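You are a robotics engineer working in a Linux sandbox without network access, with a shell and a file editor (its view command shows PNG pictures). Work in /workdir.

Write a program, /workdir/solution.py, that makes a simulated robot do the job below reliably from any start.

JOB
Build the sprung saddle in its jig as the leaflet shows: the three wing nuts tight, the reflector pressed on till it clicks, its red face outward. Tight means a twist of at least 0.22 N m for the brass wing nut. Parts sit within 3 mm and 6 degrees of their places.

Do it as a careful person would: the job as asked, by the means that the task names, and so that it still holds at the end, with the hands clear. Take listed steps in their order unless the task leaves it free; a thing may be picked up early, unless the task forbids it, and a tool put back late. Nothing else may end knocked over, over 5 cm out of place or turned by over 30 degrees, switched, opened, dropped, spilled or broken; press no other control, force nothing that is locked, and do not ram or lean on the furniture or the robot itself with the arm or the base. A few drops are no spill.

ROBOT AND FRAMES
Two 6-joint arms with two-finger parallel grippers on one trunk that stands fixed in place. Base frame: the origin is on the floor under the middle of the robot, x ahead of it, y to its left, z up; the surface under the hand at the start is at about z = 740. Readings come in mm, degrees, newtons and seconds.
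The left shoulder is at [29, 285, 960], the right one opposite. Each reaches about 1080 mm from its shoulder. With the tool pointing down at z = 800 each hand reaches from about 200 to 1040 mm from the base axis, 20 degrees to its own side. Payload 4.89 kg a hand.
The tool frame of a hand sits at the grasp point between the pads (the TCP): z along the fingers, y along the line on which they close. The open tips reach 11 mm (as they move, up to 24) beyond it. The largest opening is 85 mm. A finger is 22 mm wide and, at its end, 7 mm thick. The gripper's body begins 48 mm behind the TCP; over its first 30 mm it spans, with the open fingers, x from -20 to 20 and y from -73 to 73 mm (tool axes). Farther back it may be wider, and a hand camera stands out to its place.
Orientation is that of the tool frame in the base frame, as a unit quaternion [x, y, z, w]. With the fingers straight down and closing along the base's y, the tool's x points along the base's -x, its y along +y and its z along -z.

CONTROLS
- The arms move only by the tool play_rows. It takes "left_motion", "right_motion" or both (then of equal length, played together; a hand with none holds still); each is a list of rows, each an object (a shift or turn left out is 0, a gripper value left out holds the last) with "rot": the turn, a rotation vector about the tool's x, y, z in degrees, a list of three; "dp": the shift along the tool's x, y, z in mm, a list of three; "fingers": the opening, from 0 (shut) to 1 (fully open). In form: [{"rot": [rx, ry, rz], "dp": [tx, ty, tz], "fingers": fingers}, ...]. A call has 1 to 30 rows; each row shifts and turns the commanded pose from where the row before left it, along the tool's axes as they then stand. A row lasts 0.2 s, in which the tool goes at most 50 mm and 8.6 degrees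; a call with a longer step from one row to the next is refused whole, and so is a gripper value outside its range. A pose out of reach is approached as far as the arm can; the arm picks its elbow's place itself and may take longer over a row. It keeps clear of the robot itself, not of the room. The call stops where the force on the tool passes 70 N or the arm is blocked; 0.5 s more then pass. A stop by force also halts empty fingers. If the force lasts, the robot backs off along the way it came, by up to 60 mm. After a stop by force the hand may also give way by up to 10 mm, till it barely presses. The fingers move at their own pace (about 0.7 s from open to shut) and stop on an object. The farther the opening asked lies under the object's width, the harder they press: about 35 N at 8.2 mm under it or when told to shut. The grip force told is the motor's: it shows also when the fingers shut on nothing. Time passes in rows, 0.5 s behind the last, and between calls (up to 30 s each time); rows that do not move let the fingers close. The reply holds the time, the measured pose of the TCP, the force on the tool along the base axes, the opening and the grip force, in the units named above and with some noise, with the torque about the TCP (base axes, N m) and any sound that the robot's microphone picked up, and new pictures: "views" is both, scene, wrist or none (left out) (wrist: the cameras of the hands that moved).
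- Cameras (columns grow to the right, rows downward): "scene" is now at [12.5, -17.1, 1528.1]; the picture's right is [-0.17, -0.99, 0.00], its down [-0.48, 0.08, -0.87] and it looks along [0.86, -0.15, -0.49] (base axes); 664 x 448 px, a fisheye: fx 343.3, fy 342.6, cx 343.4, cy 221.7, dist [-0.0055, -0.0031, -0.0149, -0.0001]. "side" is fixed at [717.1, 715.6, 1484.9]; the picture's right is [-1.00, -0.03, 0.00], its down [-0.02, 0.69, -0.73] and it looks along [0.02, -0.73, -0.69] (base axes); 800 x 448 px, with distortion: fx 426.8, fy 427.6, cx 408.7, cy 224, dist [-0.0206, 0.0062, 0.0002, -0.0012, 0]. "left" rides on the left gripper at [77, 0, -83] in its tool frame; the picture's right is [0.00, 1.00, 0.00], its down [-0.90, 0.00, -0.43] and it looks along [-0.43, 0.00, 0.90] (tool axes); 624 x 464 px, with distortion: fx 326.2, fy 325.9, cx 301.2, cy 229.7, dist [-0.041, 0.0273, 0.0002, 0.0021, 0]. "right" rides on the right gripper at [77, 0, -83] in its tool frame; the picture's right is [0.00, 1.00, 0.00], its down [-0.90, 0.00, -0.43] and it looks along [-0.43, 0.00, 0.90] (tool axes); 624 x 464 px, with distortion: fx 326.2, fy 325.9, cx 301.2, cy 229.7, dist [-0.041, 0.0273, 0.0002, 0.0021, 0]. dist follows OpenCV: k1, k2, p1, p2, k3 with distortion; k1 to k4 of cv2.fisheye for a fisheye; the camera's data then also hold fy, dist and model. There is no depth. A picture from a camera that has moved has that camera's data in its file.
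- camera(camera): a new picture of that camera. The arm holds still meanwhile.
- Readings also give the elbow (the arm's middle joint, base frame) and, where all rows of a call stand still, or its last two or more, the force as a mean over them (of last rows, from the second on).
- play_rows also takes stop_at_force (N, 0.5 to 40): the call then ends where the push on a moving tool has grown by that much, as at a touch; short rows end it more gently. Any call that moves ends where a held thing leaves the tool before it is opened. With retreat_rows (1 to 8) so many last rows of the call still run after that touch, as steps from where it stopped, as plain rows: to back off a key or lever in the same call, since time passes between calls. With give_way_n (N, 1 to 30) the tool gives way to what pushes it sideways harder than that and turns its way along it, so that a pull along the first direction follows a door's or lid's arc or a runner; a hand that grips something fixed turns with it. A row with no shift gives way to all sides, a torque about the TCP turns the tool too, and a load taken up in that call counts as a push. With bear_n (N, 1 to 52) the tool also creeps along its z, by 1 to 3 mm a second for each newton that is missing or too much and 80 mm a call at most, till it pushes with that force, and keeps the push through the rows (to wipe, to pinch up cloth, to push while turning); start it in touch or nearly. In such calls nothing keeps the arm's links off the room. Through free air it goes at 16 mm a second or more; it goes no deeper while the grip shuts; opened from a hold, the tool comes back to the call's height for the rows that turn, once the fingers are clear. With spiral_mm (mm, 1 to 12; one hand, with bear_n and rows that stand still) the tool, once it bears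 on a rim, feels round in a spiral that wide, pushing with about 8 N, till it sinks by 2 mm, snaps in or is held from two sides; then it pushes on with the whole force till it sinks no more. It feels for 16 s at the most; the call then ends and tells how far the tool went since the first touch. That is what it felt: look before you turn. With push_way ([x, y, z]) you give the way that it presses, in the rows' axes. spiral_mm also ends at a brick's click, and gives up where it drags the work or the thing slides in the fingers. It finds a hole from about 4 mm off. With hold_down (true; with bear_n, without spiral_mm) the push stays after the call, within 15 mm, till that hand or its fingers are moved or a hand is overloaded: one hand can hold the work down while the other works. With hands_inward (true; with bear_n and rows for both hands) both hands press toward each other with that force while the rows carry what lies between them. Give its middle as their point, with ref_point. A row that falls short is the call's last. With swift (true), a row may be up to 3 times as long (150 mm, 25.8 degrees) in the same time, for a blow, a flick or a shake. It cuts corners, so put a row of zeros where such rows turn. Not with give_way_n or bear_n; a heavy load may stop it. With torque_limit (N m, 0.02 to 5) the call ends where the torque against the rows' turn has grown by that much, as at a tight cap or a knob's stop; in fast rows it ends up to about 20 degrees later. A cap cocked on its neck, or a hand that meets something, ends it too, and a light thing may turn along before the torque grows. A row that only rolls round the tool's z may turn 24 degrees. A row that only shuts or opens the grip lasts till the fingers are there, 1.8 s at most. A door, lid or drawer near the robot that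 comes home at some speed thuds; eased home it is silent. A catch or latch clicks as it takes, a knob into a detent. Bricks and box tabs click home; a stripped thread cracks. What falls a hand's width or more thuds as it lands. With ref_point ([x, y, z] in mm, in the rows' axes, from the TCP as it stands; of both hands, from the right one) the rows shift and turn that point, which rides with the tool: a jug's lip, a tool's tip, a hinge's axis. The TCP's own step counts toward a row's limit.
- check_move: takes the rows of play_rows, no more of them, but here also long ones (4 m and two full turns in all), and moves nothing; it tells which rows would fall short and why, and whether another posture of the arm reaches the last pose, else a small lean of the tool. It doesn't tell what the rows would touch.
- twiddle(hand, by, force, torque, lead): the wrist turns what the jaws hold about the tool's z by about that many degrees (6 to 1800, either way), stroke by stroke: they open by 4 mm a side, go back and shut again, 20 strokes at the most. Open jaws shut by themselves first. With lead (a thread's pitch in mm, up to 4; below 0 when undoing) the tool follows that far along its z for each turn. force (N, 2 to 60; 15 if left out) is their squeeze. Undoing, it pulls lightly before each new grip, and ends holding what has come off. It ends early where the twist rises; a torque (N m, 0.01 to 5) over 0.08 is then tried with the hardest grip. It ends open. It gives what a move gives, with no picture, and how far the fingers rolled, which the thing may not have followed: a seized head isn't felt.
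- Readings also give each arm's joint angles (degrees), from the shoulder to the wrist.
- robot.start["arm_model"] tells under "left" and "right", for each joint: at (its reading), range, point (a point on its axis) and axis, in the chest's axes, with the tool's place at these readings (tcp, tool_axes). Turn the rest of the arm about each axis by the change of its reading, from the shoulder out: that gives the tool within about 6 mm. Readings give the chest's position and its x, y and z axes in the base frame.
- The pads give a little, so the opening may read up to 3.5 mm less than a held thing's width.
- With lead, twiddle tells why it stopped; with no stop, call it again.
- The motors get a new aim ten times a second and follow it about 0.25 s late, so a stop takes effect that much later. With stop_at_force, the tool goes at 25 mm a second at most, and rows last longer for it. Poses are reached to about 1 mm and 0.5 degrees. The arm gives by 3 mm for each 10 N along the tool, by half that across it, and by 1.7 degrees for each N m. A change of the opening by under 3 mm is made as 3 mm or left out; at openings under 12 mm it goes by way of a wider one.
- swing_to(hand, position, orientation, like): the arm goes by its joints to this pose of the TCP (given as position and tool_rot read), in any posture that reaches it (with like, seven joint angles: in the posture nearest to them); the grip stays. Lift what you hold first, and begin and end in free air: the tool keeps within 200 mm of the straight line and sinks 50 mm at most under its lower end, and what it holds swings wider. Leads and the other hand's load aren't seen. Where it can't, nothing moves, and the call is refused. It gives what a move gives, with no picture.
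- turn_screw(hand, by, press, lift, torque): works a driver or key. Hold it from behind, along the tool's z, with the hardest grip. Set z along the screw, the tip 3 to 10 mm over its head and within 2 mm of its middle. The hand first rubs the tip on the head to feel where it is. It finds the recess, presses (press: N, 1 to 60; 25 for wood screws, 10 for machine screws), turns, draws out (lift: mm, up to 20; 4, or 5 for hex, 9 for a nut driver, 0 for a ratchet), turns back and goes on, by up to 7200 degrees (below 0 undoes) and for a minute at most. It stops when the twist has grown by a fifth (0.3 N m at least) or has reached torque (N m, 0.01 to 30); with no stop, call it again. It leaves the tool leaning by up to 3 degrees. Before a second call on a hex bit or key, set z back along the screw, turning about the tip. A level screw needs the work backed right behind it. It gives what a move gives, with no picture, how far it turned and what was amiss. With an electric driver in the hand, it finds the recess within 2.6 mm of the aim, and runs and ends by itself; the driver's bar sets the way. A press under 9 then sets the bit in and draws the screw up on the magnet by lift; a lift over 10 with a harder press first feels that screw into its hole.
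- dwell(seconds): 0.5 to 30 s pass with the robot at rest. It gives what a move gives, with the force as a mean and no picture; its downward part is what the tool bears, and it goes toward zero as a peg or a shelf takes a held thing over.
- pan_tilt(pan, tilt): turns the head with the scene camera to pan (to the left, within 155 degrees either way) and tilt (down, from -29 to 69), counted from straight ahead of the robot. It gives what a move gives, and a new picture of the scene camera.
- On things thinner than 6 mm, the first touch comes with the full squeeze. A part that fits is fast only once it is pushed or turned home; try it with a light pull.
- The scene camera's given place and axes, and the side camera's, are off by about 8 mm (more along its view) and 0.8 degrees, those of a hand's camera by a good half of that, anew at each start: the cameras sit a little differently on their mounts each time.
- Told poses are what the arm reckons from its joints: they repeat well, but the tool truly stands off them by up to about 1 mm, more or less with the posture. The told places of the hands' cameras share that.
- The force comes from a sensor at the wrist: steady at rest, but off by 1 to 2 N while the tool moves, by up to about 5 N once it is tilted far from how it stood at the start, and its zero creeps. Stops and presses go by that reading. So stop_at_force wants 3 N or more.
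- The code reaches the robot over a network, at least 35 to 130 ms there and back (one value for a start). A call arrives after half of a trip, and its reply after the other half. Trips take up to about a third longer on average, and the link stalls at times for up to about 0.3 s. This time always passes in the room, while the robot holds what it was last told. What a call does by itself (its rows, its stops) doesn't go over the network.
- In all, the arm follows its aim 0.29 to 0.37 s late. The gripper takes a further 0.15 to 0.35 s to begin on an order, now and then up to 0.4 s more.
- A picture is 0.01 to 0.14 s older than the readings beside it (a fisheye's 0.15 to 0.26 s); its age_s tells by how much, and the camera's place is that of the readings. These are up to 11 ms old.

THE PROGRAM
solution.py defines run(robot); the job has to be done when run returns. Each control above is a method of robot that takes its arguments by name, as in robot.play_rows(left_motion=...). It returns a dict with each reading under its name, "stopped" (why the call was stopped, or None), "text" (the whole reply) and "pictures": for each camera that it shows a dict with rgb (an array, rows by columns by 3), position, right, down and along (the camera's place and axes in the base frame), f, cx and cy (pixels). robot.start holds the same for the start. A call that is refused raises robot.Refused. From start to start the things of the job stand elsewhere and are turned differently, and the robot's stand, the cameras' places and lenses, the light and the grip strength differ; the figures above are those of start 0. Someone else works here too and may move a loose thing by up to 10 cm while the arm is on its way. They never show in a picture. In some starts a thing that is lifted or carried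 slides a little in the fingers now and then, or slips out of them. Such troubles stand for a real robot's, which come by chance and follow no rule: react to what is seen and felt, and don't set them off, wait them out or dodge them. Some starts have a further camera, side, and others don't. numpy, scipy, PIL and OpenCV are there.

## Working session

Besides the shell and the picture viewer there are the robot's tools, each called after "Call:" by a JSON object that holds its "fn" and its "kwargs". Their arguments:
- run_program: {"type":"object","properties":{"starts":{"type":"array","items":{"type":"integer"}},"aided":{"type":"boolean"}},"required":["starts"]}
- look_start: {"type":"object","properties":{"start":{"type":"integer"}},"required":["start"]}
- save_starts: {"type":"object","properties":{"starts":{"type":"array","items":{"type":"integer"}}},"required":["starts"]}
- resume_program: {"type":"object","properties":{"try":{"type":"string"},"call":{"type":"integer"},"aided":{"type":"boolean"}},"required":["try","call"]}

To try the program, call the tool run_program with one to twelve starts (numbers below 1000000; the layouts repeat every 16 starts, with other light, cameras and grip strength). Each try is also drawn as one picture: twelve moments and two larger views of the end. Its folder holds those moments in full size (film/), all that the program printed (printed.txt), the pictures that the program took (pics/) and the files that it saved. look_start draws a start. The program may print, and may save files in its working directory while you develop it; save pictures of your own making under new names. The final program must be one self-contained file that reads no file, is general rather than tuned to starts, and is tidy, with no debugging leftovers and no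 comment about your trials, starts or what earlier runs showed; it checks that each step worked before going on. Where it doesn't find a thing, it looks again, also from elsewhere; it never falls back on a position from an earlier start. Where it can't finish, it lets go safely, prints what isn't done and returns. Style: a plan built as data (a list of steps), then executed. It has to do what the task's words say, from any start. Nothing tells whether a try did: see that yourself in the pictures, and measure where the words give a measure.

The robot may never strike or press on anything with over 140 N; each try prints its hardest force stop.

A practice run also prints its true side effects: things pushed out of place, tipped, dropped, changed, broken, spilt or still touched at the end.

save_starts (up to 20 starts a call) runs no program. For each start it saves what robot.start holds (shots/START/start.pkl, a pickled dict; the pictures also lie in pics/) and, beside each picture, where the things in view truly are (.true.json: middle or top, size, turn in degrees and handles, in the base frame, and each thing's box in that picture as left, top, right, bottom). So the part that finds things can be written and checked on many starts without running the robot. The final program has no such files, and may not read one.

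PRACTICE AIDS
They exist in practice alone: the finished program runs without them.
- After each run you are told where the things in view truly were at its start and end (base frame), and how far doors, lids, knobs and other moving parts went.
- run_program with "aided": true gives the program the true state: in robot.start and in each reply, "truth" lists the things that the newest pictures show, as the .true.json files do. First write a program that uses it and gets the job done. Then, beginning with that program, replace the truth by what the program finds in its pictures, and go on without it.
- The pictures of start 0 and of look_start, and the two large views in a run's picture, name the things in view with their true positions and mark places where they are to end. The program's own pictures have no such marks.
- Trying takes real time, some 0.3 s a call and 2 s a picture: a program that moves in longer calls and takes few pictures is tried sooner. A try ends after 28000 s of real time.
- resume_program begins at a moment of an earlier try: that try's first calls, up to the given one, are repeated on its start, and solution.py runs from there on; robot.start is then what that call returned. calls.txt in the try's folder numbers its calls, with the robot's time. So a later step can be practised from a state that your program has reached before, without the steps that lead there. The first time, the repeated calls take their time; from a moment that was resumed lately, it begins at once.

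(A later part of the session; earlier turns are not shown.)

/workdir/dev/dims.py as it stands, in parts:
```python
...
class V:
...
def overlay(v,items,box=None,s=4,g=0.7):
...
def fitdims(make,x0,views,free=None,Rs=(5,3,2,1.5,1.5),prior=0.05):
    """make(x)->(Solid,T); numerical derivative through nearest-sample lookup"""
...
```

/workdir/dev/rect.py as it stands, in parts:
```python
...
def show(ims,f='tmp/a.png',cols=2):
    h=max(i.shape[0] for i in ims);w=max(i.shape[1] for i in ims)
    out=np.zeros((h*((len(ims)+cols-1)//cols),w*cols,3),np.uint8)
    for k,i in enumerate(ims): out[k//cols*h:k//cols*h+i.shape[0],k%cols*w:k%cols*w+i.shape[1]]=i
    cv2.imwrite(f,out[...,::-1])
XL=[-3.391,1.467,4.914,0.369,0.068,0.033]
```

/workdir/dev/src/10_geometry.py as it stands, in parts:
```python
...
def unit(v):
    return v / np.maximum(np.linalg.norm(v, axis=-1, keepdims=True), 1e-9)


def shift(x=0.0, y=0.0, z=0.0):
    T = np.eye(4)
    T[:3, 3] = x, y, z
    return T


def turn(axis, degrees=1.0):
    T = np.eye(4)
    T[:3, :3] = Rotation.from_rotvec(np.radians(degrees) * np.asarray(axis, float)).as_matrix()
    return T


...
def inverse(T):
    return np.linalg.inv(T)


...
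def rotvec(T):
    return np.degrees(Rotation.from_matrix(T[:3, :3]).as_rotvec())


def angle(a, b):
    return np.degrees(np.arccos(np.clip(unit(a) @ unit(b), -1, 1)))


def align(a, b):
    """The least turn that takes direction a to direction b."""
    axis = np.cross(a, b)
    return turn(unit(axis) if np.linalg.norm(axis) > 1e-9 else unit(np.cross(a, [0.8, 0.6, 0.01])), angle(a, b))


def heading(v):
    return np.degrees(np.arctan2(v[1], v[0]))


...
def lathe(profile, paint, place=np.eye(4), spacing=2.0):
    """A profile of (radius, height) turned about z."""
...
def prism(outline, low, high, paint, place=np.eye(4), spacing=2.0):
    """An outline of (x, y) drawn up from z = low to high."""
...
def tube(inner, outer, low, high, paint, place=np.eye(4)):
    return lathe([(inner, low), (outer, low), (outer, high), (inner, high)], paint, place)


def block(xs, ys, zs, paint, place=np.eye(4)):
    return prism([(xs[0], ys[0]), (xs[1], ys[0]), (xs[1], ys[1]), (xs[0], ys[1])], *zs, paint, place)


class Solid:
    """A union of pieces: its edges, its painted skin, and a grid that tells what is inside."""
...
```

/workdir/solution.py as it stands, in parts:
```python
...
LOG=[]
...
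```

View /workdir/tmp/a.png

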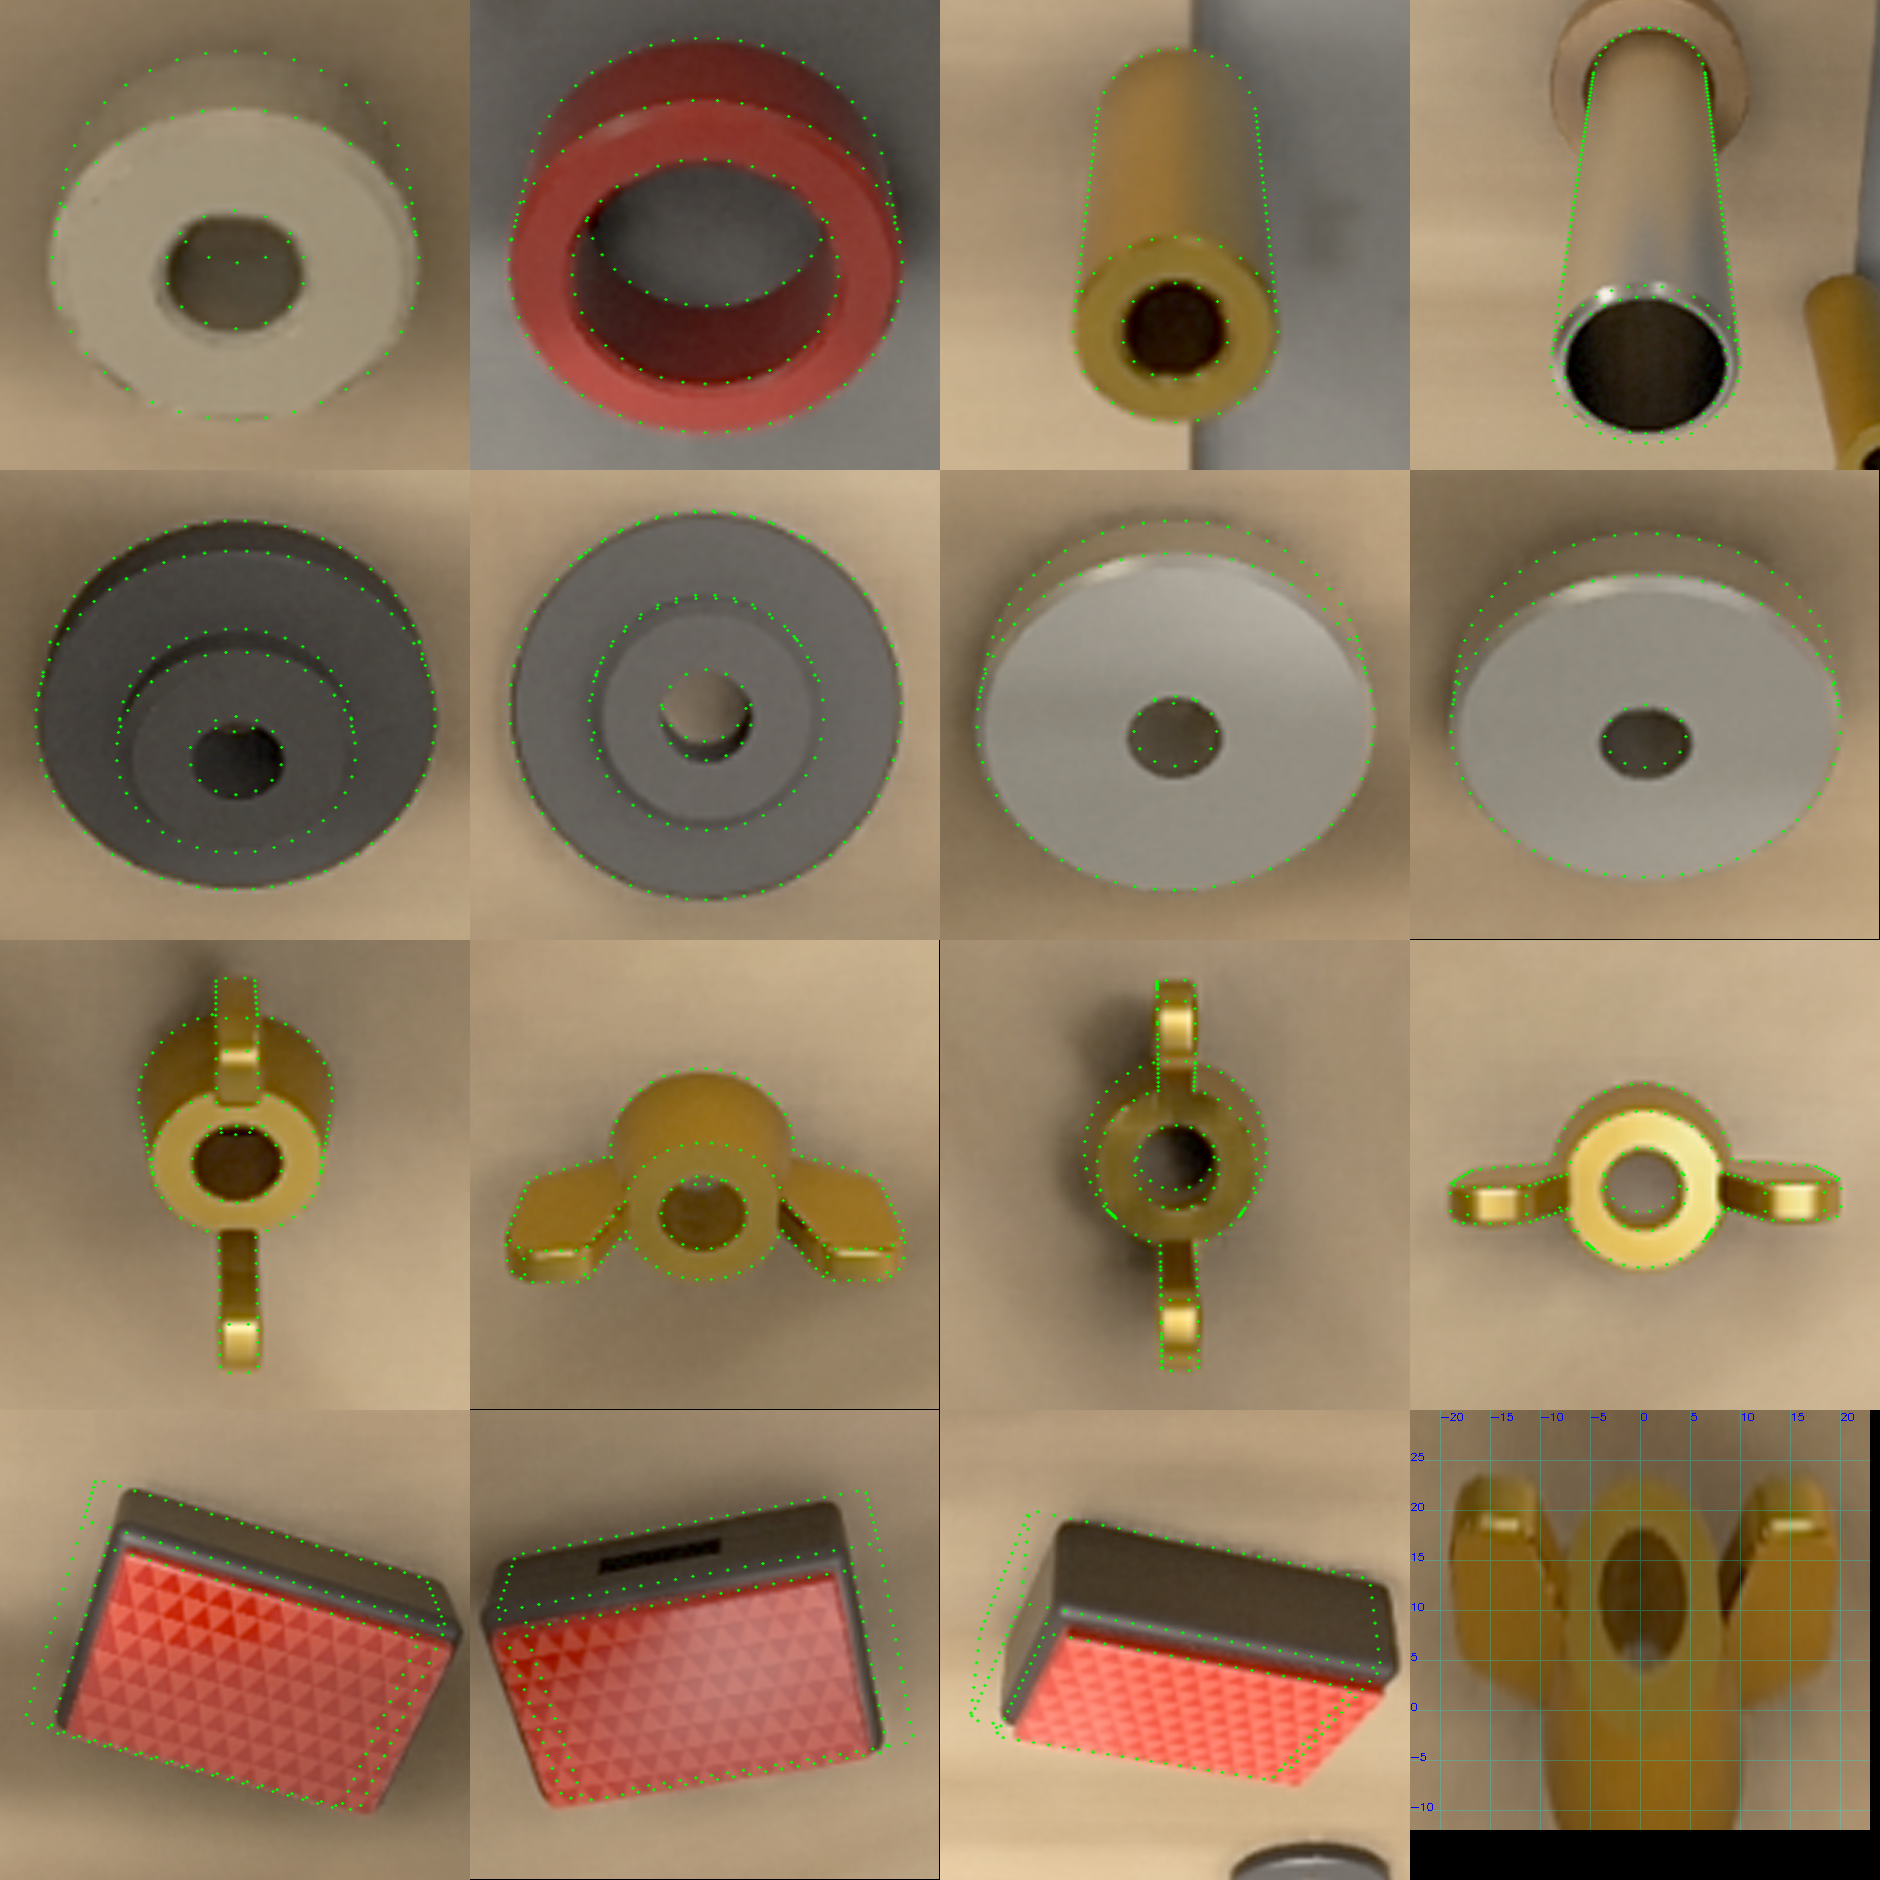

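```bash
cd /workdir; python3 - <<'E'
import sys; sys.path.insert(0,'dev')
from dims import *
L=pickle.load(open('runs/005_start0/log.pkl','rb'));L0=pickle.load(open('runs/004_start0/log.pkl','rb'))
XR=[0.4,-2.3,-2.62,-0.22,0,0]
def vs(tag): return [V(l,XL if l['arm']=='left' else XR) for l in L+L0 if l['tag']==tag]
ims=[]
def do(make,x,tag,fixed=(),n=(),Rs=(3,2,1.5,1.5,1.2)):
    v=vs(tag);print(tag,end=' ');x=fitdims(make,x,v,free=[k for k in x if k not in fixed],Rs=Rs)
    for k in n: ims.append(overlay(v[k],[make(**x)],g=0.6))
def ring(x,y,z,r,R,h,c): return Solid(lathe([(r,0),(R-1.5*c,0),(R,c),(R,h-c),(R-1.5*c,h),(r,h)],0,spacing=1.5)),shift(x,y,z)
do(ring,dict(x=712.3,y=182.5,z=749,r=4.5,R=12,h=10,c=1),'buffer',fixed=('z',))
do(ring,dict(x=600,y=275.3,z=740,r=11.5,R=17,h=14,c=1),'collar',fixed=('z',))
def seat(x,y,z,r,R,h,b,h1,c): return Solid(lathe([(r,0),(R-1.5*c,0),(R,c),(R,h1-c),(R-1.5*c,h1),(b,h1),(b,h-c),(b-1.5*c,h),(r,h)],0)),shift(x,y,z)
do(seat,dict(x=714.4,y=-267.2,z=749,r=4.5,R=20,h=13,b=11.7,h1=8.5,c=1),'seat',fixed=('z',))
def cup(x,y,z,r,R,h,h1,c): return Solid(lathe([(r,0),(11.6,0),(11.6,h1),(R,h1),(R,h-c),(R-1.5*c,h),(r,h)],0)),shift(x,y,z)
do(cup,dict(x=883.8,y=-329.3,z=749,r=4.6,R=19,h=12.2,h1=4.5,c=1),'cup',fixed=('z',),n=(0,))
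def refl(x,y,z,yaw,a,b,h,c,d,e,sw,st,sz): 
    S=Solid(block((-a,a),(-b,b),(0,h),0),block((-c,c),(-d,d),(h,e),1),block((-sw,sw),(-b-.3,-b+1),(sz-st,sz+st),2));return S,shift(x,y,z)@turn(Z,yaw)
do(refl,dict(x=832,y=221.8,z=749,yaw=72,a=22,b=14,h=13,c=20.5,d=12.7,e=15.6,sw=7.5,st=1.7,sz=6.5),'refl',n=(0,3,4),Rs=(5,3,2,1.5))
def spring(x,y,z,yaw,r,R,h): return Solid(lathe([(r,1),(r+1.5,0),(R-1.5,0),(R,1),(R,h-1),(R-1.5,h),(r+1.5,h),(r,h-1)],0)),shift(x,y,z)@turn(Z,yaw)@turn(X,90)@shift(0,0,-h/2)
do(spring,dict(x=904.5,y=-444.2,z=757,yaw=-6,r=12.5,R=16.7,h=48),'spring',n=(0,1,2),Rs=(5,3,2))
def spring(x,y,z,r,R,h): return Solid(lathe([(r,1),(r+1.5,0),(R-1.5,0),(R,1),(R,h-1),(R-1.5,h),(r+1.5,h),(r,h-1)],0)),shift(x,y,z)
v=[V(L0[i],XL) for i in(0,1,2,10,11,12)];x=fitdims(spring,dict(x=960.4,y=38.5,z=749,r=12.5,R=16.7,h=48),v,Rs=(3,2,2))
ims.append(overlay(v[5],[spring(**x)]))
def post(x,y,z,r,R,h,hr,hR,hh): return Solid(tube(r,R,0,h,0),tube(hr,hR,0,hh,0)),shift(x,y,z)
v=[V(L0[i],XL) for i in(26,27,28,22,13)];x=fitdims(post,dict(x=734.4,y=354.5,z=749,r=9.5,R=11,h=105,hr=12,hR=18,hh=12),v,Rs=(5,3,2,1.5),free='x y r R h hr hR hh'.split())
show(ims,cols=4)
E
```

```text
buffer {'x': 712.27, 'y': 182.51, 'z': 749.0, 'r': 4.55, 'R': 11.9, 'h': 9.46, 'c': 0.78} med 0.26 0.87
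collar {'x': 600.08, 'y': 275.3, 'z': 740.0, 'r': 11.45, 'R': 16.91, 'h': 13.43, 'c': 0.58} med 0.27 0.95
seat {'x': 714.39, 'y': -267.15, 'z': 749.0, 'r': 4.5, 'R': 19.98, 'h': 13.61, 'b': 11.77, 'h1': 9.18, 'c': 1.18} med 0.21 0.91
cup {'x': 883.49, 'y': -329.33, 'z': 749.0, 'r': 4.46, 'R': 18.92, 'h': 12.75, 'h1': 4.54, 'c': 1.23} med 0.21 0.88
refl {'x': 831.58, 'y': 221.69, 'z': 749.48, 'yaw': 71.79, 'a': 21.49, 'b': 14.38, 'h': 13.85, 'c': 19.63, 'd': 12.84, 'e': 15.79, 'sw': 9.58, 'st': 1.81, 'sz': 6.87} med 0.34 0.57
spring {'x': 904.74, 'y': -444.55, 'z': 756.59, 'yaw': -4.75, 'r': 12.2, 'R': 16.75, 'h': 44.58} med 0.76 0.68
{'x': 960.89, 'y': 38.85, 'z': 747.83, 'r': 13.03, 'R': 16.13, 'h': 47.83} med 0.56 0.74
{'x': 734.33, 'y': 354.74, 'z': 749.0, 'r': 9.56, 'R': 10.92, 'h': 104.54, 'hr': 12.47, 'hR': 18.68, 'hh': 13.59} med 0.3 0.91
```

View /workdir/tmp/a.png

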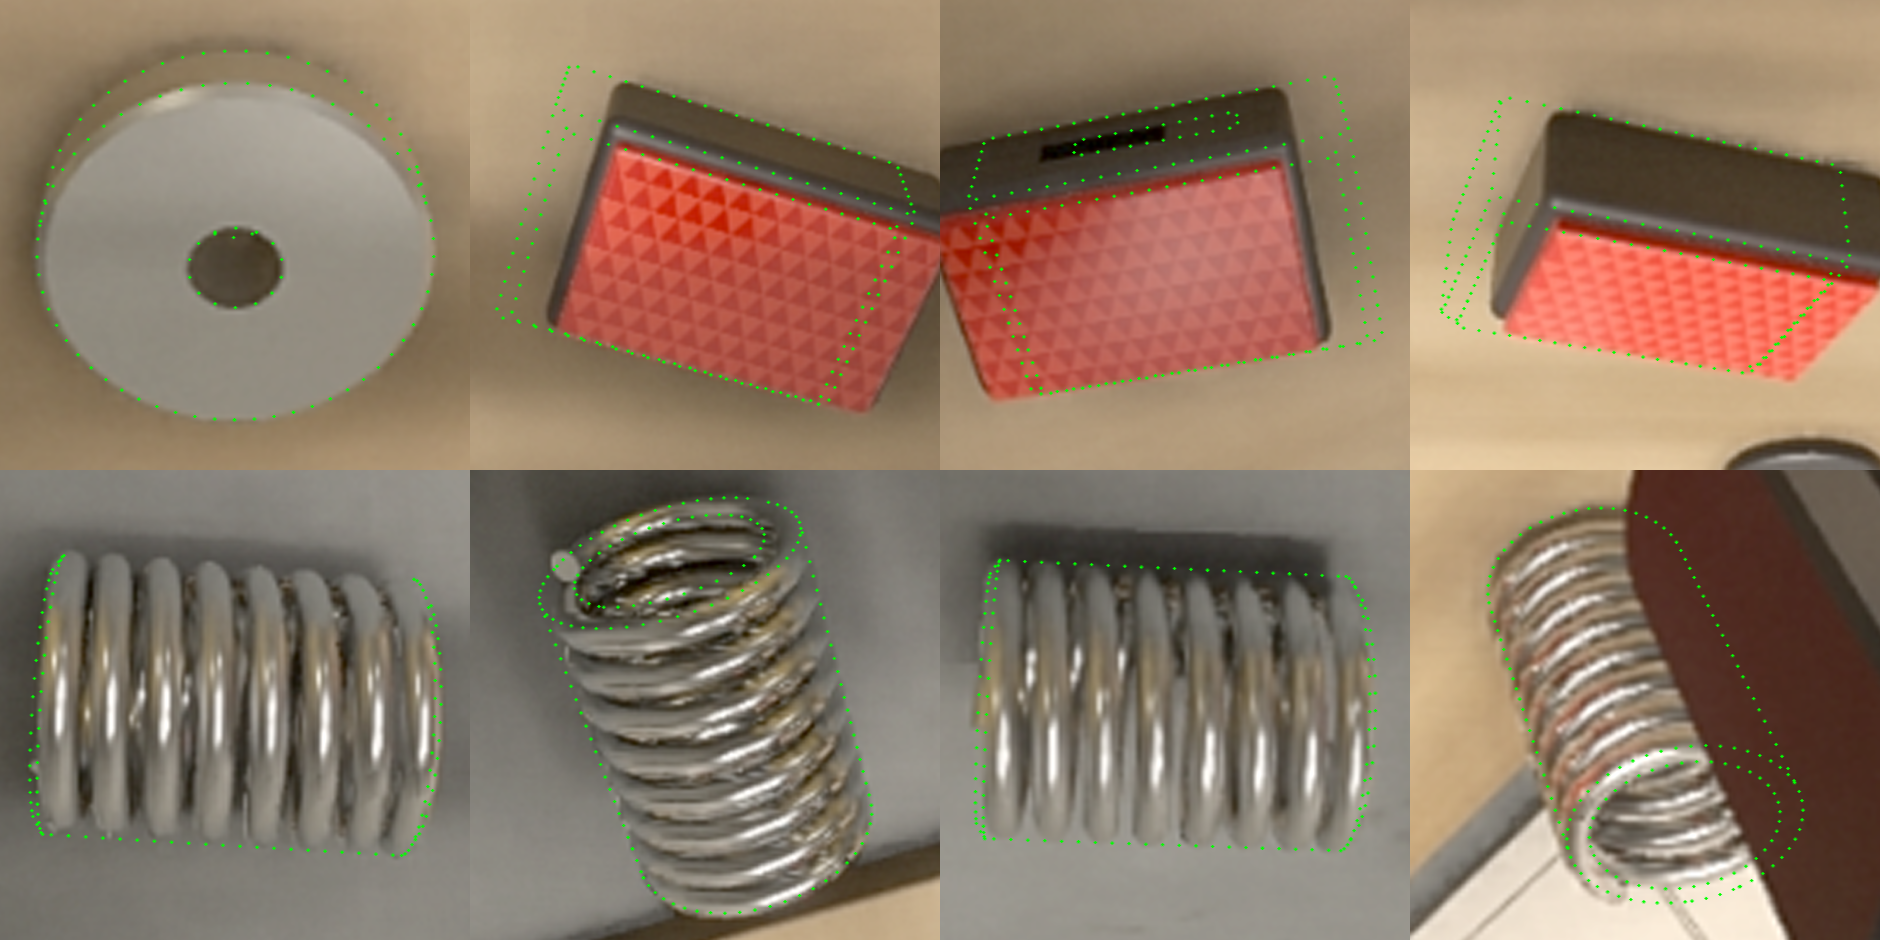

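```bash
cd /workdir; cat > dev/src/20_shapes.py <<'E'


# ---------------------------------------------------------------- the kit, the jig and the hand as solids
# A part's origin is the middle of its foot as assembled, z up; x points to the saddle's nose.

BLACK, RED, BRASS, CREAM, STEEL, COIL, WOOD, TOP, ANY = range(9)
STUDS = {"nose": (86.2, 0.0), "rear left": (-62.0, 45.0), "rear right": (-62.0, -45.0)}
STUD_TOP, SHELL_FLOOR, BOARD_THICK, PLATE = 91.6, 4.0, 9.0, 3.0
TAB_X, TAB_TOP = -106.0, 21.5
BOARD = (-400.0, 396.0, -150.0, 150.0)


def chamfered(inner, outer, height, c):
    return [(inner, 0), (outer - 1.5 * c, 0), (outer, c), (outer, height - c), (outer - 1.5 * c, height),
            (inner, height)]


def make_frame():
    pieces = [tube(11.5, 14.5, PLATE, 34, BLACK), tube(0, 21, 0, PLATE, BLACK),
              block((-115, 0), (-11.1, 11.1), (0, PLATE), BLACK),
              block((TAB_X - 1.25, TAB_X + 1.25), (-7, 7), (PLATE, TAB_TOP), ANY)]
    for p in STUDS.values():
        pieces += [tube(4.9, 15, 0, PLATE, BLACK, shift(*p)),
                   block((0, np.hypot(*p) - 8), (-9.1, 9.1), (0, PLATE), BLACK, turn(Z, heading(p)))]
    return Solid(*pieces, cell=1.0)


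def make_nut():
    wing = [(7, 2.5), (17.7, 8.8), (19, 19.6), (17.1, 22), (11.5, 22), (7, 11.3)]
    return Solid(lathe([(4.3, 0), (9.8, 0), (8, 12.7), (4.3, 12.7)], BRASS, spacing=1.5),
                 *[prism(wing, -1.8, 1.8, BRASS, turn(Z, a) @ turn(X, 90), 1.5) for a in (0, 180)])


def make_reflector():
    return Solid(block((-7, 7), (-22, 22), (0, 29), BLACK), block((-9, -7), (-20, 20), (1.8, 27.2), RED))


def make_shell():
    """The tray as its floor and the top edge of its rim, and the three studs."""
    joint = np.arccos(50.2 / 140.2)
    outline = [(-48.8 + 84.7 * np.cos(a), 84.7 * np.sin(a)) for a in np.linspace(joint, 2 * np.pi - joint, 40)]
    outline += [(91.4 + 34.5 * np.cos(a), 34.5 * np.sin(a)) for a in np.linspace(-joint, joint, 16)]
    tray = prism(outline, 0, SHELL_FLOOR, RED, spacing=5)
    tray.edges = tray.edges[tray.edges[:, 3, 2] > 0.9]
    tray.edges[:, 0, 2] = 15.4
    stud = [(0, 0), (3.95, 0), (3.95, STUD_TOP - 0.7), (3.1, STUD_TOP), (0, STUD_TOP)]
    return Solid(tray, *[lathe(stud, ANY, shift(*p)) for p in STUDS.values()], cell=1.2)


SOLIDS = {
    "buffer": Solid(lathe(chamfered(4.55, 11.95, 9.8, 0.9), CREAM, spacing=1.5)),
    "seat": Solid(lathe([(4.55, 0), (18.4, 0), (20, 1.1), (20, 7.7), (18.4, 8.8), (11.7, 8.8), (11.7, 12.1),
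                         (10.1, 13.2), (4.55, 13.2)], BLACK)),
    "spacer": Solid(lathe(chamfered(4.6, 8.9, 54, 0.4), BRASS)),
    "spring": Solid(lathe([(12.7, 1), (14, 0), (15.1, 0), (16.5, 1), (16.5, 46.5), (15.1, 47.5), (14, 47.5),
                           (12.7, 46.5)], COIL), cell=0.8),
    "cup": Solid(lathe([(4.5, 0), (10.1, 0), (11.7, 1.1), (11.7, 4.4), (18.95, 4.4), (18.95, 11.2), (17.2, 12.4),
                        (4.5, 12.4)], STEEL)),
    "frame": make_frame(),
    "nut": make_nut(),
    "post": Solid(lathe(chamfered(9.55, 10.95, 104.8, 0.4), ANY)),
    "collar": Solid(lathe(chamfered(11.45, 16.95, 13.8, 0.7), RED)),
    "reflector": make_reflector(),
}
SHELL = make_shell()
SLOT = Solid(block((-1.8, 1.8), (-7.6, 7.6), (0, 0.4), ANY))

# A finger's origin is the middle of its pad's end, with y from the pad's face outward.
PAD_OUTLINE = [(-11, -37.5), (11, -37.5), (11, -3), (10.1, -0.9), (8, 0), (-8, 0), (-10.1, -0.9), (-11, -3)]
PAD = prism(PAD_OUTLINE, -6.6, 0, BLACK, turn(X, 90))
FINGER = Solid(PAD, block((-8.5, 8.5), (6, 14), (-38, -5), BLACK),
               prism([(0, -85), (42, -85), (34, -41), (14, -35), (0, -38)], -19.5, 19.5, BLACK,
                     turn(Z, 90) @ turn(X, 90), 4), cell=1.0)
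PALM = Solid(block((-20, 20), (-40, 40), (-100, -48), BLACK), block((-57, -30), (-16, 16), (-120, -82), BLACK),
             block((36, 93), (-16, 16), (-122, -81), BLACK), tube(0, 42, -190, -98, BLACK), cell=3.0)
NOMINAL_MOUNT = shift(77, 0, -83) @ turn(Y, -25.5) @ turn(Z, 90)


def tip_reach(width):
    """How far the finger tips reach beyond the TCP at this opening."""
    return np.sqrt(57.15 ** 2 - (width / 2 - 5.6) ** 2) - 32.7


def finger_poses(width):
    return [turn(Z, side) @ shift(0, width / 2, tip_reach(width)) for side in (0, 180)]
E
cat > dev/src/40_arm.py <<'E'


# ---------------------------------------------------------------- arms

DOWN = turn(Y, 180)


def hand_pose(position, yaw=0.0, lean=0.0):
    """Fingers down with the camera on the robot's side, leaned away from the robot and then turned by yaw."""
    return shift(*position) @ turn(Z, yaw) @ turn(Y, -lean) @ DOWN


def hand_yaw(pose):
    return heading((align(pose[:3, 2], -Z) @ pose)[:3, 0] * -1)


def wrap(degrees, period=360.0):
    return (degrees + period / 2) % period - period / 2


class Arm:
    def __init__(self, robot, name):
        self.robot, self.name, self.side = robot, name, 1 if name == "left" else -1
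        start = robot.start
        joints = np.array(start["arm_model"][name]["point"])
        self.base = np.array(start["chest position"]) + joints[0]
        self.mount = NOMINAL_MOUNT
        self.read(start)

    def read(self, reply):
        self.reply = reply
        self.pose = shift(*reply[self.name + "_position"])
        self.pose[:3, :3] = Rotation.from_quat(reply[self.name + "_tool_rot"]).as_matrix()
        self.width = reply[self.name + "_width"]
        self.force = np.array(reply[self.name + "_wrist_force"])
        return reply

    def posture(self, pose):
        """For a tool pose: how far the arm is stretched (817 mm at most), and the last joint's angle."""
        along = pose[:3, 2]
        wrist = pose[:3, 3] - 242 * along - self.base
        bearing = heading(wrist) + self.side * np.degrees(np.arcsin(127 / max(128, np.hypot(*wrist[:2]))))
        across = turn(Z, bearing)[:3, 1]
        link = unit(np.cross(along, across))
        stretch = np.linalg.norm(wrist + self.side * 127 * across - 100 * link)
        return stretch, heading([-pose[:3, 0] @ link, pose[:3, 1] @ link])

    def reaches(self, pose):
        stretch, roll = self.posture(pose)
        return 330 < stretch < 810 and abs(roll) < 168

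    def between(self, start, goal, shares):
        """Poses on the straight way from start to goal, rolling the way that the last joint can."""
        tilt = rotvec(align(start[:3, 2], goal[:3, 2]))
        roll = rotvec(inverse(turn(tilt) @ start) @ goal)[2]
        roll += 360 * round((self.posture(start)[1] - self.posture(goal)[1] - roll) / 360)
        poses = [turn(tilt, s) @ start @ turn(Z, roll * s) for s in shares]
        for pose, s in zip(poses, shares):
            pose[:3, 3] = start[:3, 3] + s * (goal[:3, 3] - start[:3, 3])
        return poses

    def rows(self, goals, pace=48.0):
        rows, at = [], self.pose
        for goal in goals:
            eighths = self.between(at, goal, np.linspace(0, 1, 9))
            swing = 8 * rotvec(inverse(eighths[0]) @ eighths[1])
            count = int(max(np.linalg.norm(goal[:3, 3] - at[:3, 3]) / pace, np.linalg.norm(swing) / 8.3)) + 1
            for pose in self.between(at, goal, np.arange(1, count + 1) / count):
                step, at = inverse(at) @ pose, pose
                rows.append({"dp": step[:3, 3].tolist(), "rot": rotvec(step).tolist()})
        return rows

    def play(self, rows, **options):
        return self.read(self.robot.play_rows(**{self.name + "_motion": rows}, **options))
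E
cat dev/src/10_geometry.py dev/src/20_shapes.py dev/src/40_arm.py - > solution.py <<'E'
import pickle,time
def run(robot):
    t0=time.time()
    L,R=Arm(robot,'left'),Arm(robot,'right');LOG=[]
    def log(d):
        for a in (L,R):
            a.read(d);LOG.append(dict(arm=a.name,pic=d['pictures'][a.name],pose=a.pose,width=a.width))
    log(robot.start)
    c=np.mean([t['centre'][1] for t in robot.start['truth'] if t['name']=='seat post'] or [355])-355 if 'truth' in robot.start else 0
    for (x,y,z),f in [((590,170,1000),0.3),((590,420,1000),1),((720,420,1000),0.3),((860,400,960),1),((850,170,960),1),((720,170,1000),0)]:
        a=L.rows([hand_pose((x,y+c,z))]);b=R.rows([hand_pose((x,-y+c,z))])
        n=max(len(a),len(b))+2
        a+=[{'dp':[0,0,0]}]*(n-len(a));b+=[{'dp':[0,0,0]}]*(n-len(b));a[0]['fingers']=b[0]['fingers']=f
        t=time.time();d=robot.play_rows(left_motion=a,right_motion=b,views='wrist');log(d)
        if y==170 and x>800: print(d['time_s'],round(time.time()-t,1),L.posture(L.pose),R.posture(R.pose),d['left_joint angles'],d['right_joint angles'])
    pickle.dump(LOG,open('log.pkl','wb'));print(t0%10000,time.time()%10000)
E
time python3 -c "
import solution as s
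print({k:(len(v.edges),len(v.skin)) for k,v in s.SOLIDS.items()})"
```

```text
{'buffer': (478, 731), 'seat': (664, 977), 'spacer': (1180, 1268), 'spring': (1266, 2392), 'cup': (560, 895), 'frame': (1758, 7015), 'nut': (513, 976), 'post': (2138, 3456), 'collar': (566, 844), 'reflector': (242, 1206)}
real	0m1.873s
user	0m1.618s
sys	0m0.255s
```

Call:
{"fn": "run_program", "kwargs": {"starts": [1,2,3,4], "aided": true}}

```text
start 1: the program ran to its end; ended at 13 s after 6 calls; force stops 0; side effects: none; picture: runs/006_start1/film.png
truly, at the start (base frame, mm): rubber spring seat middle [670.0, -383.0, 753.0], turned -58.0 degrees; coil spring middle [949.0, -19.0, 773.0], turned 4.0 degrees; spring cup middle [820.0, -240.0, 755.0], turned -90.0 degrees; rubber spring seat middle [754.0, -508.0, 746.0], turned 58.0 degrees; coil spring middle [881.0, -284.0, 773.0], turned 140.0 degrees; spring cup middle [806.0, -319.0, 755.0], turned 167.0 degrees; cream rubber buffer middle [806.0, 240.0, 754.0], turned -129.0 degrees; cream rubber buffer middle [748.0, 359.0, 750.0], turned 68.0 degrees; cream rubber buffer middle [759.0, 197.0, 754.0], turned 179.0 degrees; cream rubber buffer middle [804.0, 190.0, 754.0], turned -63.0 degrees; brass nose spacer middle [777.0, 281.0, 776.0], turned 72.0 degrees; black saddle frame middle [902.0, 229.0, 766.0], turned -90.0 degrees; seat post middle [735.0, 305.0, 801.0], turned -90.0 degrees; red post collar middle [691.0, 324.0, 756.0], turned -97.0 degrees; brass wing nut middle [604.0, -262.0, 751.0], turned 162.0 degrees; brass wing nut middle [842.0, -398.0, 760.0], turned 44.0 degrees
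truly, at the end (base frame, mm): rubber spring seat middle [670.0, -383.0, 753.0], turned -58.0 degrees; coil spring middle [949.0, -19.0, 773.0], turned 4.0 degrees; spring cup middle [820.0, -240.0, 755.0], turned -90.0 degrees; rubber spring seat middle [754.0, -508.0, 746.0], turned 58.0 degrees; coil spring middle [881.0, -284.0, 773.0], turned 140.0 degrees; spring cup middle [806.0, -319.0, 755.0], turned 167.0 degrees; cream rubber buffer middle [806.0, 240.0, 754.0], turned -129.0 degrees; cream rubber buffer middle [748.0, 359.0, 750.0], turned 68.0 degrees; cream rubber buffer middle [759.0, 197.0, 754.0], turned 179.0 degrees; cream rubber buffer middle [804.0, 190.0, 754.0], turned -63.0 degrees; brass nose spacer middle [777.0, 281.0, 776.0], turned 72.0 degrees; black saddle frame middle [902.0, 229.0, 766.0], turned -90.0 degrees; seat post middle [735.0, 305.0, 801.0], turned -90.0 degrees; red post collar middle [691.0, 324.0, 756.0], turned -97.0 degrees; brass wing nut middle [604.0, -262.0, 751.0], turned 162.0 degrees; brass wing nut middle [842.0, -398.0, 760.0], turned 44.0 degrees
10.4 3.7 (np.float64(772.9206225318675), np.float64(-12.13690817889207)) (np.float64(746.5247920356655), np.float64(5.255172550600351)) [11.6, 53.4, 0.0, 38.2, 91.7, 90.0, 11.7] [4.7, 47.6, 0.0, 48.5, 96.1, 89.7, 4.7]
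9852.569167613983 9875.842448949814

start 2: the program ran to its end; ended at 13 s after 6 calls; force stops 0; side effects: none; picture: runs/006_start2/film.png
truly, at the start (base frame, mm): rubber spring seat middle [578.0, -284.0, 746.0], turned 91.0 degrees; coil spring middle [855.0, -243.0, 773.0], turned 23.0 degrees; spring cup middle [954.0, -31.0, 755.0], turned -29.0 degrees; rubber spring seat middle [773.0, -493.0, 746.0], turned -105.0 degrees; coil spring middle [792.0, -430.0, 773.0], turned 179.0 degrees; spring cup middle [806.0, -312.0, 755.0], turned -177.0 degrees; cream rubber buffer middle [710.0, 136.0, 754.0], turned -55.0 degrees; cream rubber buffer middle [629.0, 303.0, 745.0], turned 125.0 degrees; cream rubber buffer middle [760.0, 161.0, 754.0], turned -172.0 degrees; cream rubber buffer middle [780.0, 204.0, 754.0], turned -169.0 degrees; brass nose spacer middle [802.0, 346.0, 776.0], turned -86.0 degrees; black saddle frame middle [902.0, 229.0, 766.0], turned -90.0 degrees; seat post middle [735.0, 305.0, 801.0], turned -90.0 degrees; red post collar middle [625.0, 162.0, 747.0], turned -32.0 degrees; brass wing nut middle [718.0, -389.0, 760.0], turned 33.0 degrees; brass wing nut middle [884.0, -404.0, 760.0], turned 106.0 degrees
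truly, at the end (base frame, mm): rubber spring seat middle [578.0, -284.0, 746.0], turned 91.0 degrees; coil spring middle [855.0, -243.0, 773.0], turned 23.0 degrees; spring cup middle [954.0, -31.0, 755.0], turned -29.0 degrees; rubber spring seat middle [773.0, -493.0, 746.0], turned -105.0 degrees; coil spring middle [792.0, -430.0, 773.0], turned 179.0 degrees; spring cup middle [806.0, -312.0, 755.0], turned -177.0 degrees; cream rubber buffer middle [710.0, 136.0, 754.0], turned -55.0 degrees; cream rubber buffer middle [629.0, 303.0, 745.0], turned 125.0 degrees; cream rubber buffer middle [760.0, 161.0, 754.0], turned -172.0 degrees; cream rubber buffer middle [780.0, 204.0, 754.0], turned -169.0 degrees; brass nose spacer middle [802.0, 346.0, 776.0], turned -86.0 degrees; black saddle frame middle [902.0, 229.0, 766.0], turned -90.0 degrees; seat post middle [735.0, 305.0, 801.0], turned -90.0 degrees; red post collar middle [625.0, 162.0, 747.0], turned -32.0 degrees; brass wing nut middle [718.0, -389.0, 760.0], turned 33.0 degrees; brass wing nut middle [884.0, -404.0, 760.0], turned 106.0 degrees
10.7 3.7 (np.float64(772.9279271110086), np.float64(-12.186165656203784)) (np.float64(745.1708492987143), np.float64(5.33562379842768)) [11.7, 53.6, 0.0, 38.1, 91.8, 90.1, 11.7] [4.7, 47.7, 0.0, 48.7, 96.4, 90.0, 4.8]
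9852.289970636368 9876.423444032669

start 3: the program ran to its end; ended at 12 s after 6 calls; force stops 0; side effects: none; picture: runs/006_start3/film.png
truly, at the start (base frame, mm): rubber spring seat middle [747.0, -263.0, 755.0], turned -106.0 degrees; coil spring middle [955.0, -188.0, 773.0], turned -90.0 degrees; spring cup middle [814.0, -172.0, 755.0], turned -54.0 degrees; rubber spring seat middle [571.0, -303.0, 746.0], turned 68.0 degrees; coil spring middle [977.0, -299.0, 773.0], turned -117.0 degrees; spring cup middle [856.0, -397.0, 755.0], turned 86.0 degrees; cream rubber buffer middle [774.0, 280.0, 754.0], turned 92.0 degrees; cream rubber buffer middle [681.0, 280.0, 754.0], turned -30.0 degrees; cream rubber buffer middle [691.0, 179.0, 754.0], turned -177.0 degrees; cream rubber buffer middle [788.0, 243.0, 754.0], turned -90.0 degrees; brass nose spacer middle [788.0, 172.0, 776.0], turned -135.0 degrees; black saddle frame middle [902.0, 279.0, 766.0], turned -90.0 degrees; seat post middle [735.0, 355.0, 801.0], turned -90.0 degrees; red post collar middle [626.0, 408.0, 747.0], turned -134.0 degrees; brass wing nut middle [667.0, -194.0, 751.0], turned 73.0 degrees; brass wing nut middle [801.0, -371.0, 760.0], turned 87.0 degrees
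truly, at the end (base frame, mm): rubber spring seat middle [747.0, -263.0, 755.0], turned -106.0 degrees; coil spring middle [955.0, -188.0, 773.0], turned -90.0 degrees; spring cup middle [814.0, -172.0, 755.0], turned -54.0 degrees; rubber spring seat middle [571.0, -303.0, 746.0], turned 68.0 degrees; coil spring middle [977.0, -299.0, 773.0], turned -117.0 degrees; spring cup middle [856.0, -397.0, 755.0], turned 86.0 degrees; cream rubber buffer middle [774.0, 280.0, 754.0], turned 92.0 degrees; cream rubber buffer middle [681.0, 280.0, 754.0], turned -30.0 degrees; cream rubber buffer middle [691.0, 179.0, 754.0], turned -177.0 degrees; cream rubber buffer middle [788.0, 243.0, 754.0], turned -90.0 degrees; brass nose spacer middle [788.0, 172.0, 776.0], turned -135.0 degrees; black saddle frame middle [902.0, 279.0, 766.0], turned -90.0 degrees; seat post middle [735.0, 355.0, 801.0], turned -90.0 degrees; red post collar middle [626.0, 408.0, 747.0], turned -134.0 degrees; brass wing nut middle [667.0, -194.0, 751.0], turned 73.0 degrees; brass wing nut middle [801.0, -371.0, 760.0], turned 87.0 degrees
10.3 3.9 (np.float64(758.95792533049), np.float64(-8.731677877263836)) (np.float64(758.2166781654546), np.float64(8.705688404251926)) [8.3, 50.4, 0.0, 43.8, 94.1, 90.0, 8.3] [8.2, 50.1, 0.0, 44.2, 94.3, 89.9, 8.2]
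9852.24477982521 9873.864449977875

start 4: the program ran to its end; ended at 12 s after 6 calls; force stops 0; side effects: none; picture: runs/006_start4/film.png
truly, at the start (base frame, mm): rubber spring seat middle [599.0, -238.0, 746.0], turned -171.0 degrees; coil spring middle [948.0, -198.0, 773.0], turned -44.0 degrees; spring cup middle [820.0, -190.0, 755.0], turned -90.0 degrees; rubber spring seat middle [735.0, -197.0, 755.0], turned -111.0 degrees; coil spring middle [836.0, -392.0, 773.0], turned -162.0 degrees; spring cup middle [788.0, -336.0, 755.0], turned 88.0 degrees; cream rubber buffer middle [723.0, 166.0, 754.0], turned 129.0 degrees; cream rubber buffer middle [686.0, 385.0, 754.0], turned -110.0 degrees; cream rubber buffer middle [788.0, 185.0, 754.0], turned -90.0 degrees; cream rubber buffer middle [814.0, 272.0, 754.0], turned 34.0 degrees; brass nose spacer middle [800.0, 355.0, 776.0], turned -90.0 degrees; black saddle frame middle [962.0, 291.0, 766.0], turned 176.0 degrees; seat post middle [735.0, 355.0, 801.0], turned -90.0 degrees; red post collar middle [664.0, 218.0, 751.0], turned -87.0 degrees; brass wing nut middle [744.0, -322.0, 760.0], turned 82.0 degrees; brass wing nut middle [967.0, -298.0, 760.0], turned 51.0 degrees
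truly, at the end (base frame, mm): rubber spring seat middle [599.0, -238.0, 746.0], turned -171.0 degrees; coil spring middle [948.0, -198.0, 773.0], turned -44.0 degrees; spring cup middle [820.0, -190.0, 755.0], turned -90.0 degrees; rubber spring seat middle [735.0, -197.0, 755.0], turned -111.0 degrees; coil spring middle [836.0, -392.0, 773.0], turned -162.0 degrees; spring cup middle [788.0, -336.0, 755.0], turned 88.0 degrees; cream rubber buffer middle [723.0, 166.0, 754.0], turned 129.0 degrees; cream rubber buffer middle [686.0, 385.0, 754.0], turned -110.0 degrees; cream rubber buffer middle [788.0, 185.0, 754.0], turned -90.0 degrees; cream rubber buffer middle [814.0, 272.0, 754.0], turned 34.0 degrees; brass nose spacer middle [800.0, 355.0, 776.0], turned -90.0 degrees; black saddle frame middle [962.0, 291.0, 766.0], turned 176.0 degrees; seat post middle [735.0, 355.0, 801.0], turned -90.0 degrees; red post collar middle [664.0, 218.0, 751.0], turned -87.0 degrees; brass wing nut middle [744.0, -322.0, 760.0], turned 82.0 degrees; brass wing nut middle [967.0, -298.0, 760.0], turned 51.0 degrees
9.9 4.2 (np.float64(758.7210731957118), np.float64(-8.898053099653502)) (np.float64(758.0704065608512), np.float64(8.673288737723832)) [8.3, 50.3, 0.0, 44.0, 94.2, 90.1, 8.4] [8.2, 50.2, 0.0, 44.2, 94.5, 89.9, 8.2]
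9852.67654132843 9874.884313821793
```

```bash
cd /workdir; sed -i 's/127 \/ max(128/133 \/ max(134/; s/self.side \* 127/self.side * 133/' dev/src/40_arm.py; sed -i '/if y==170 and x>800/d' solution.py
```

```text
(no output)
```

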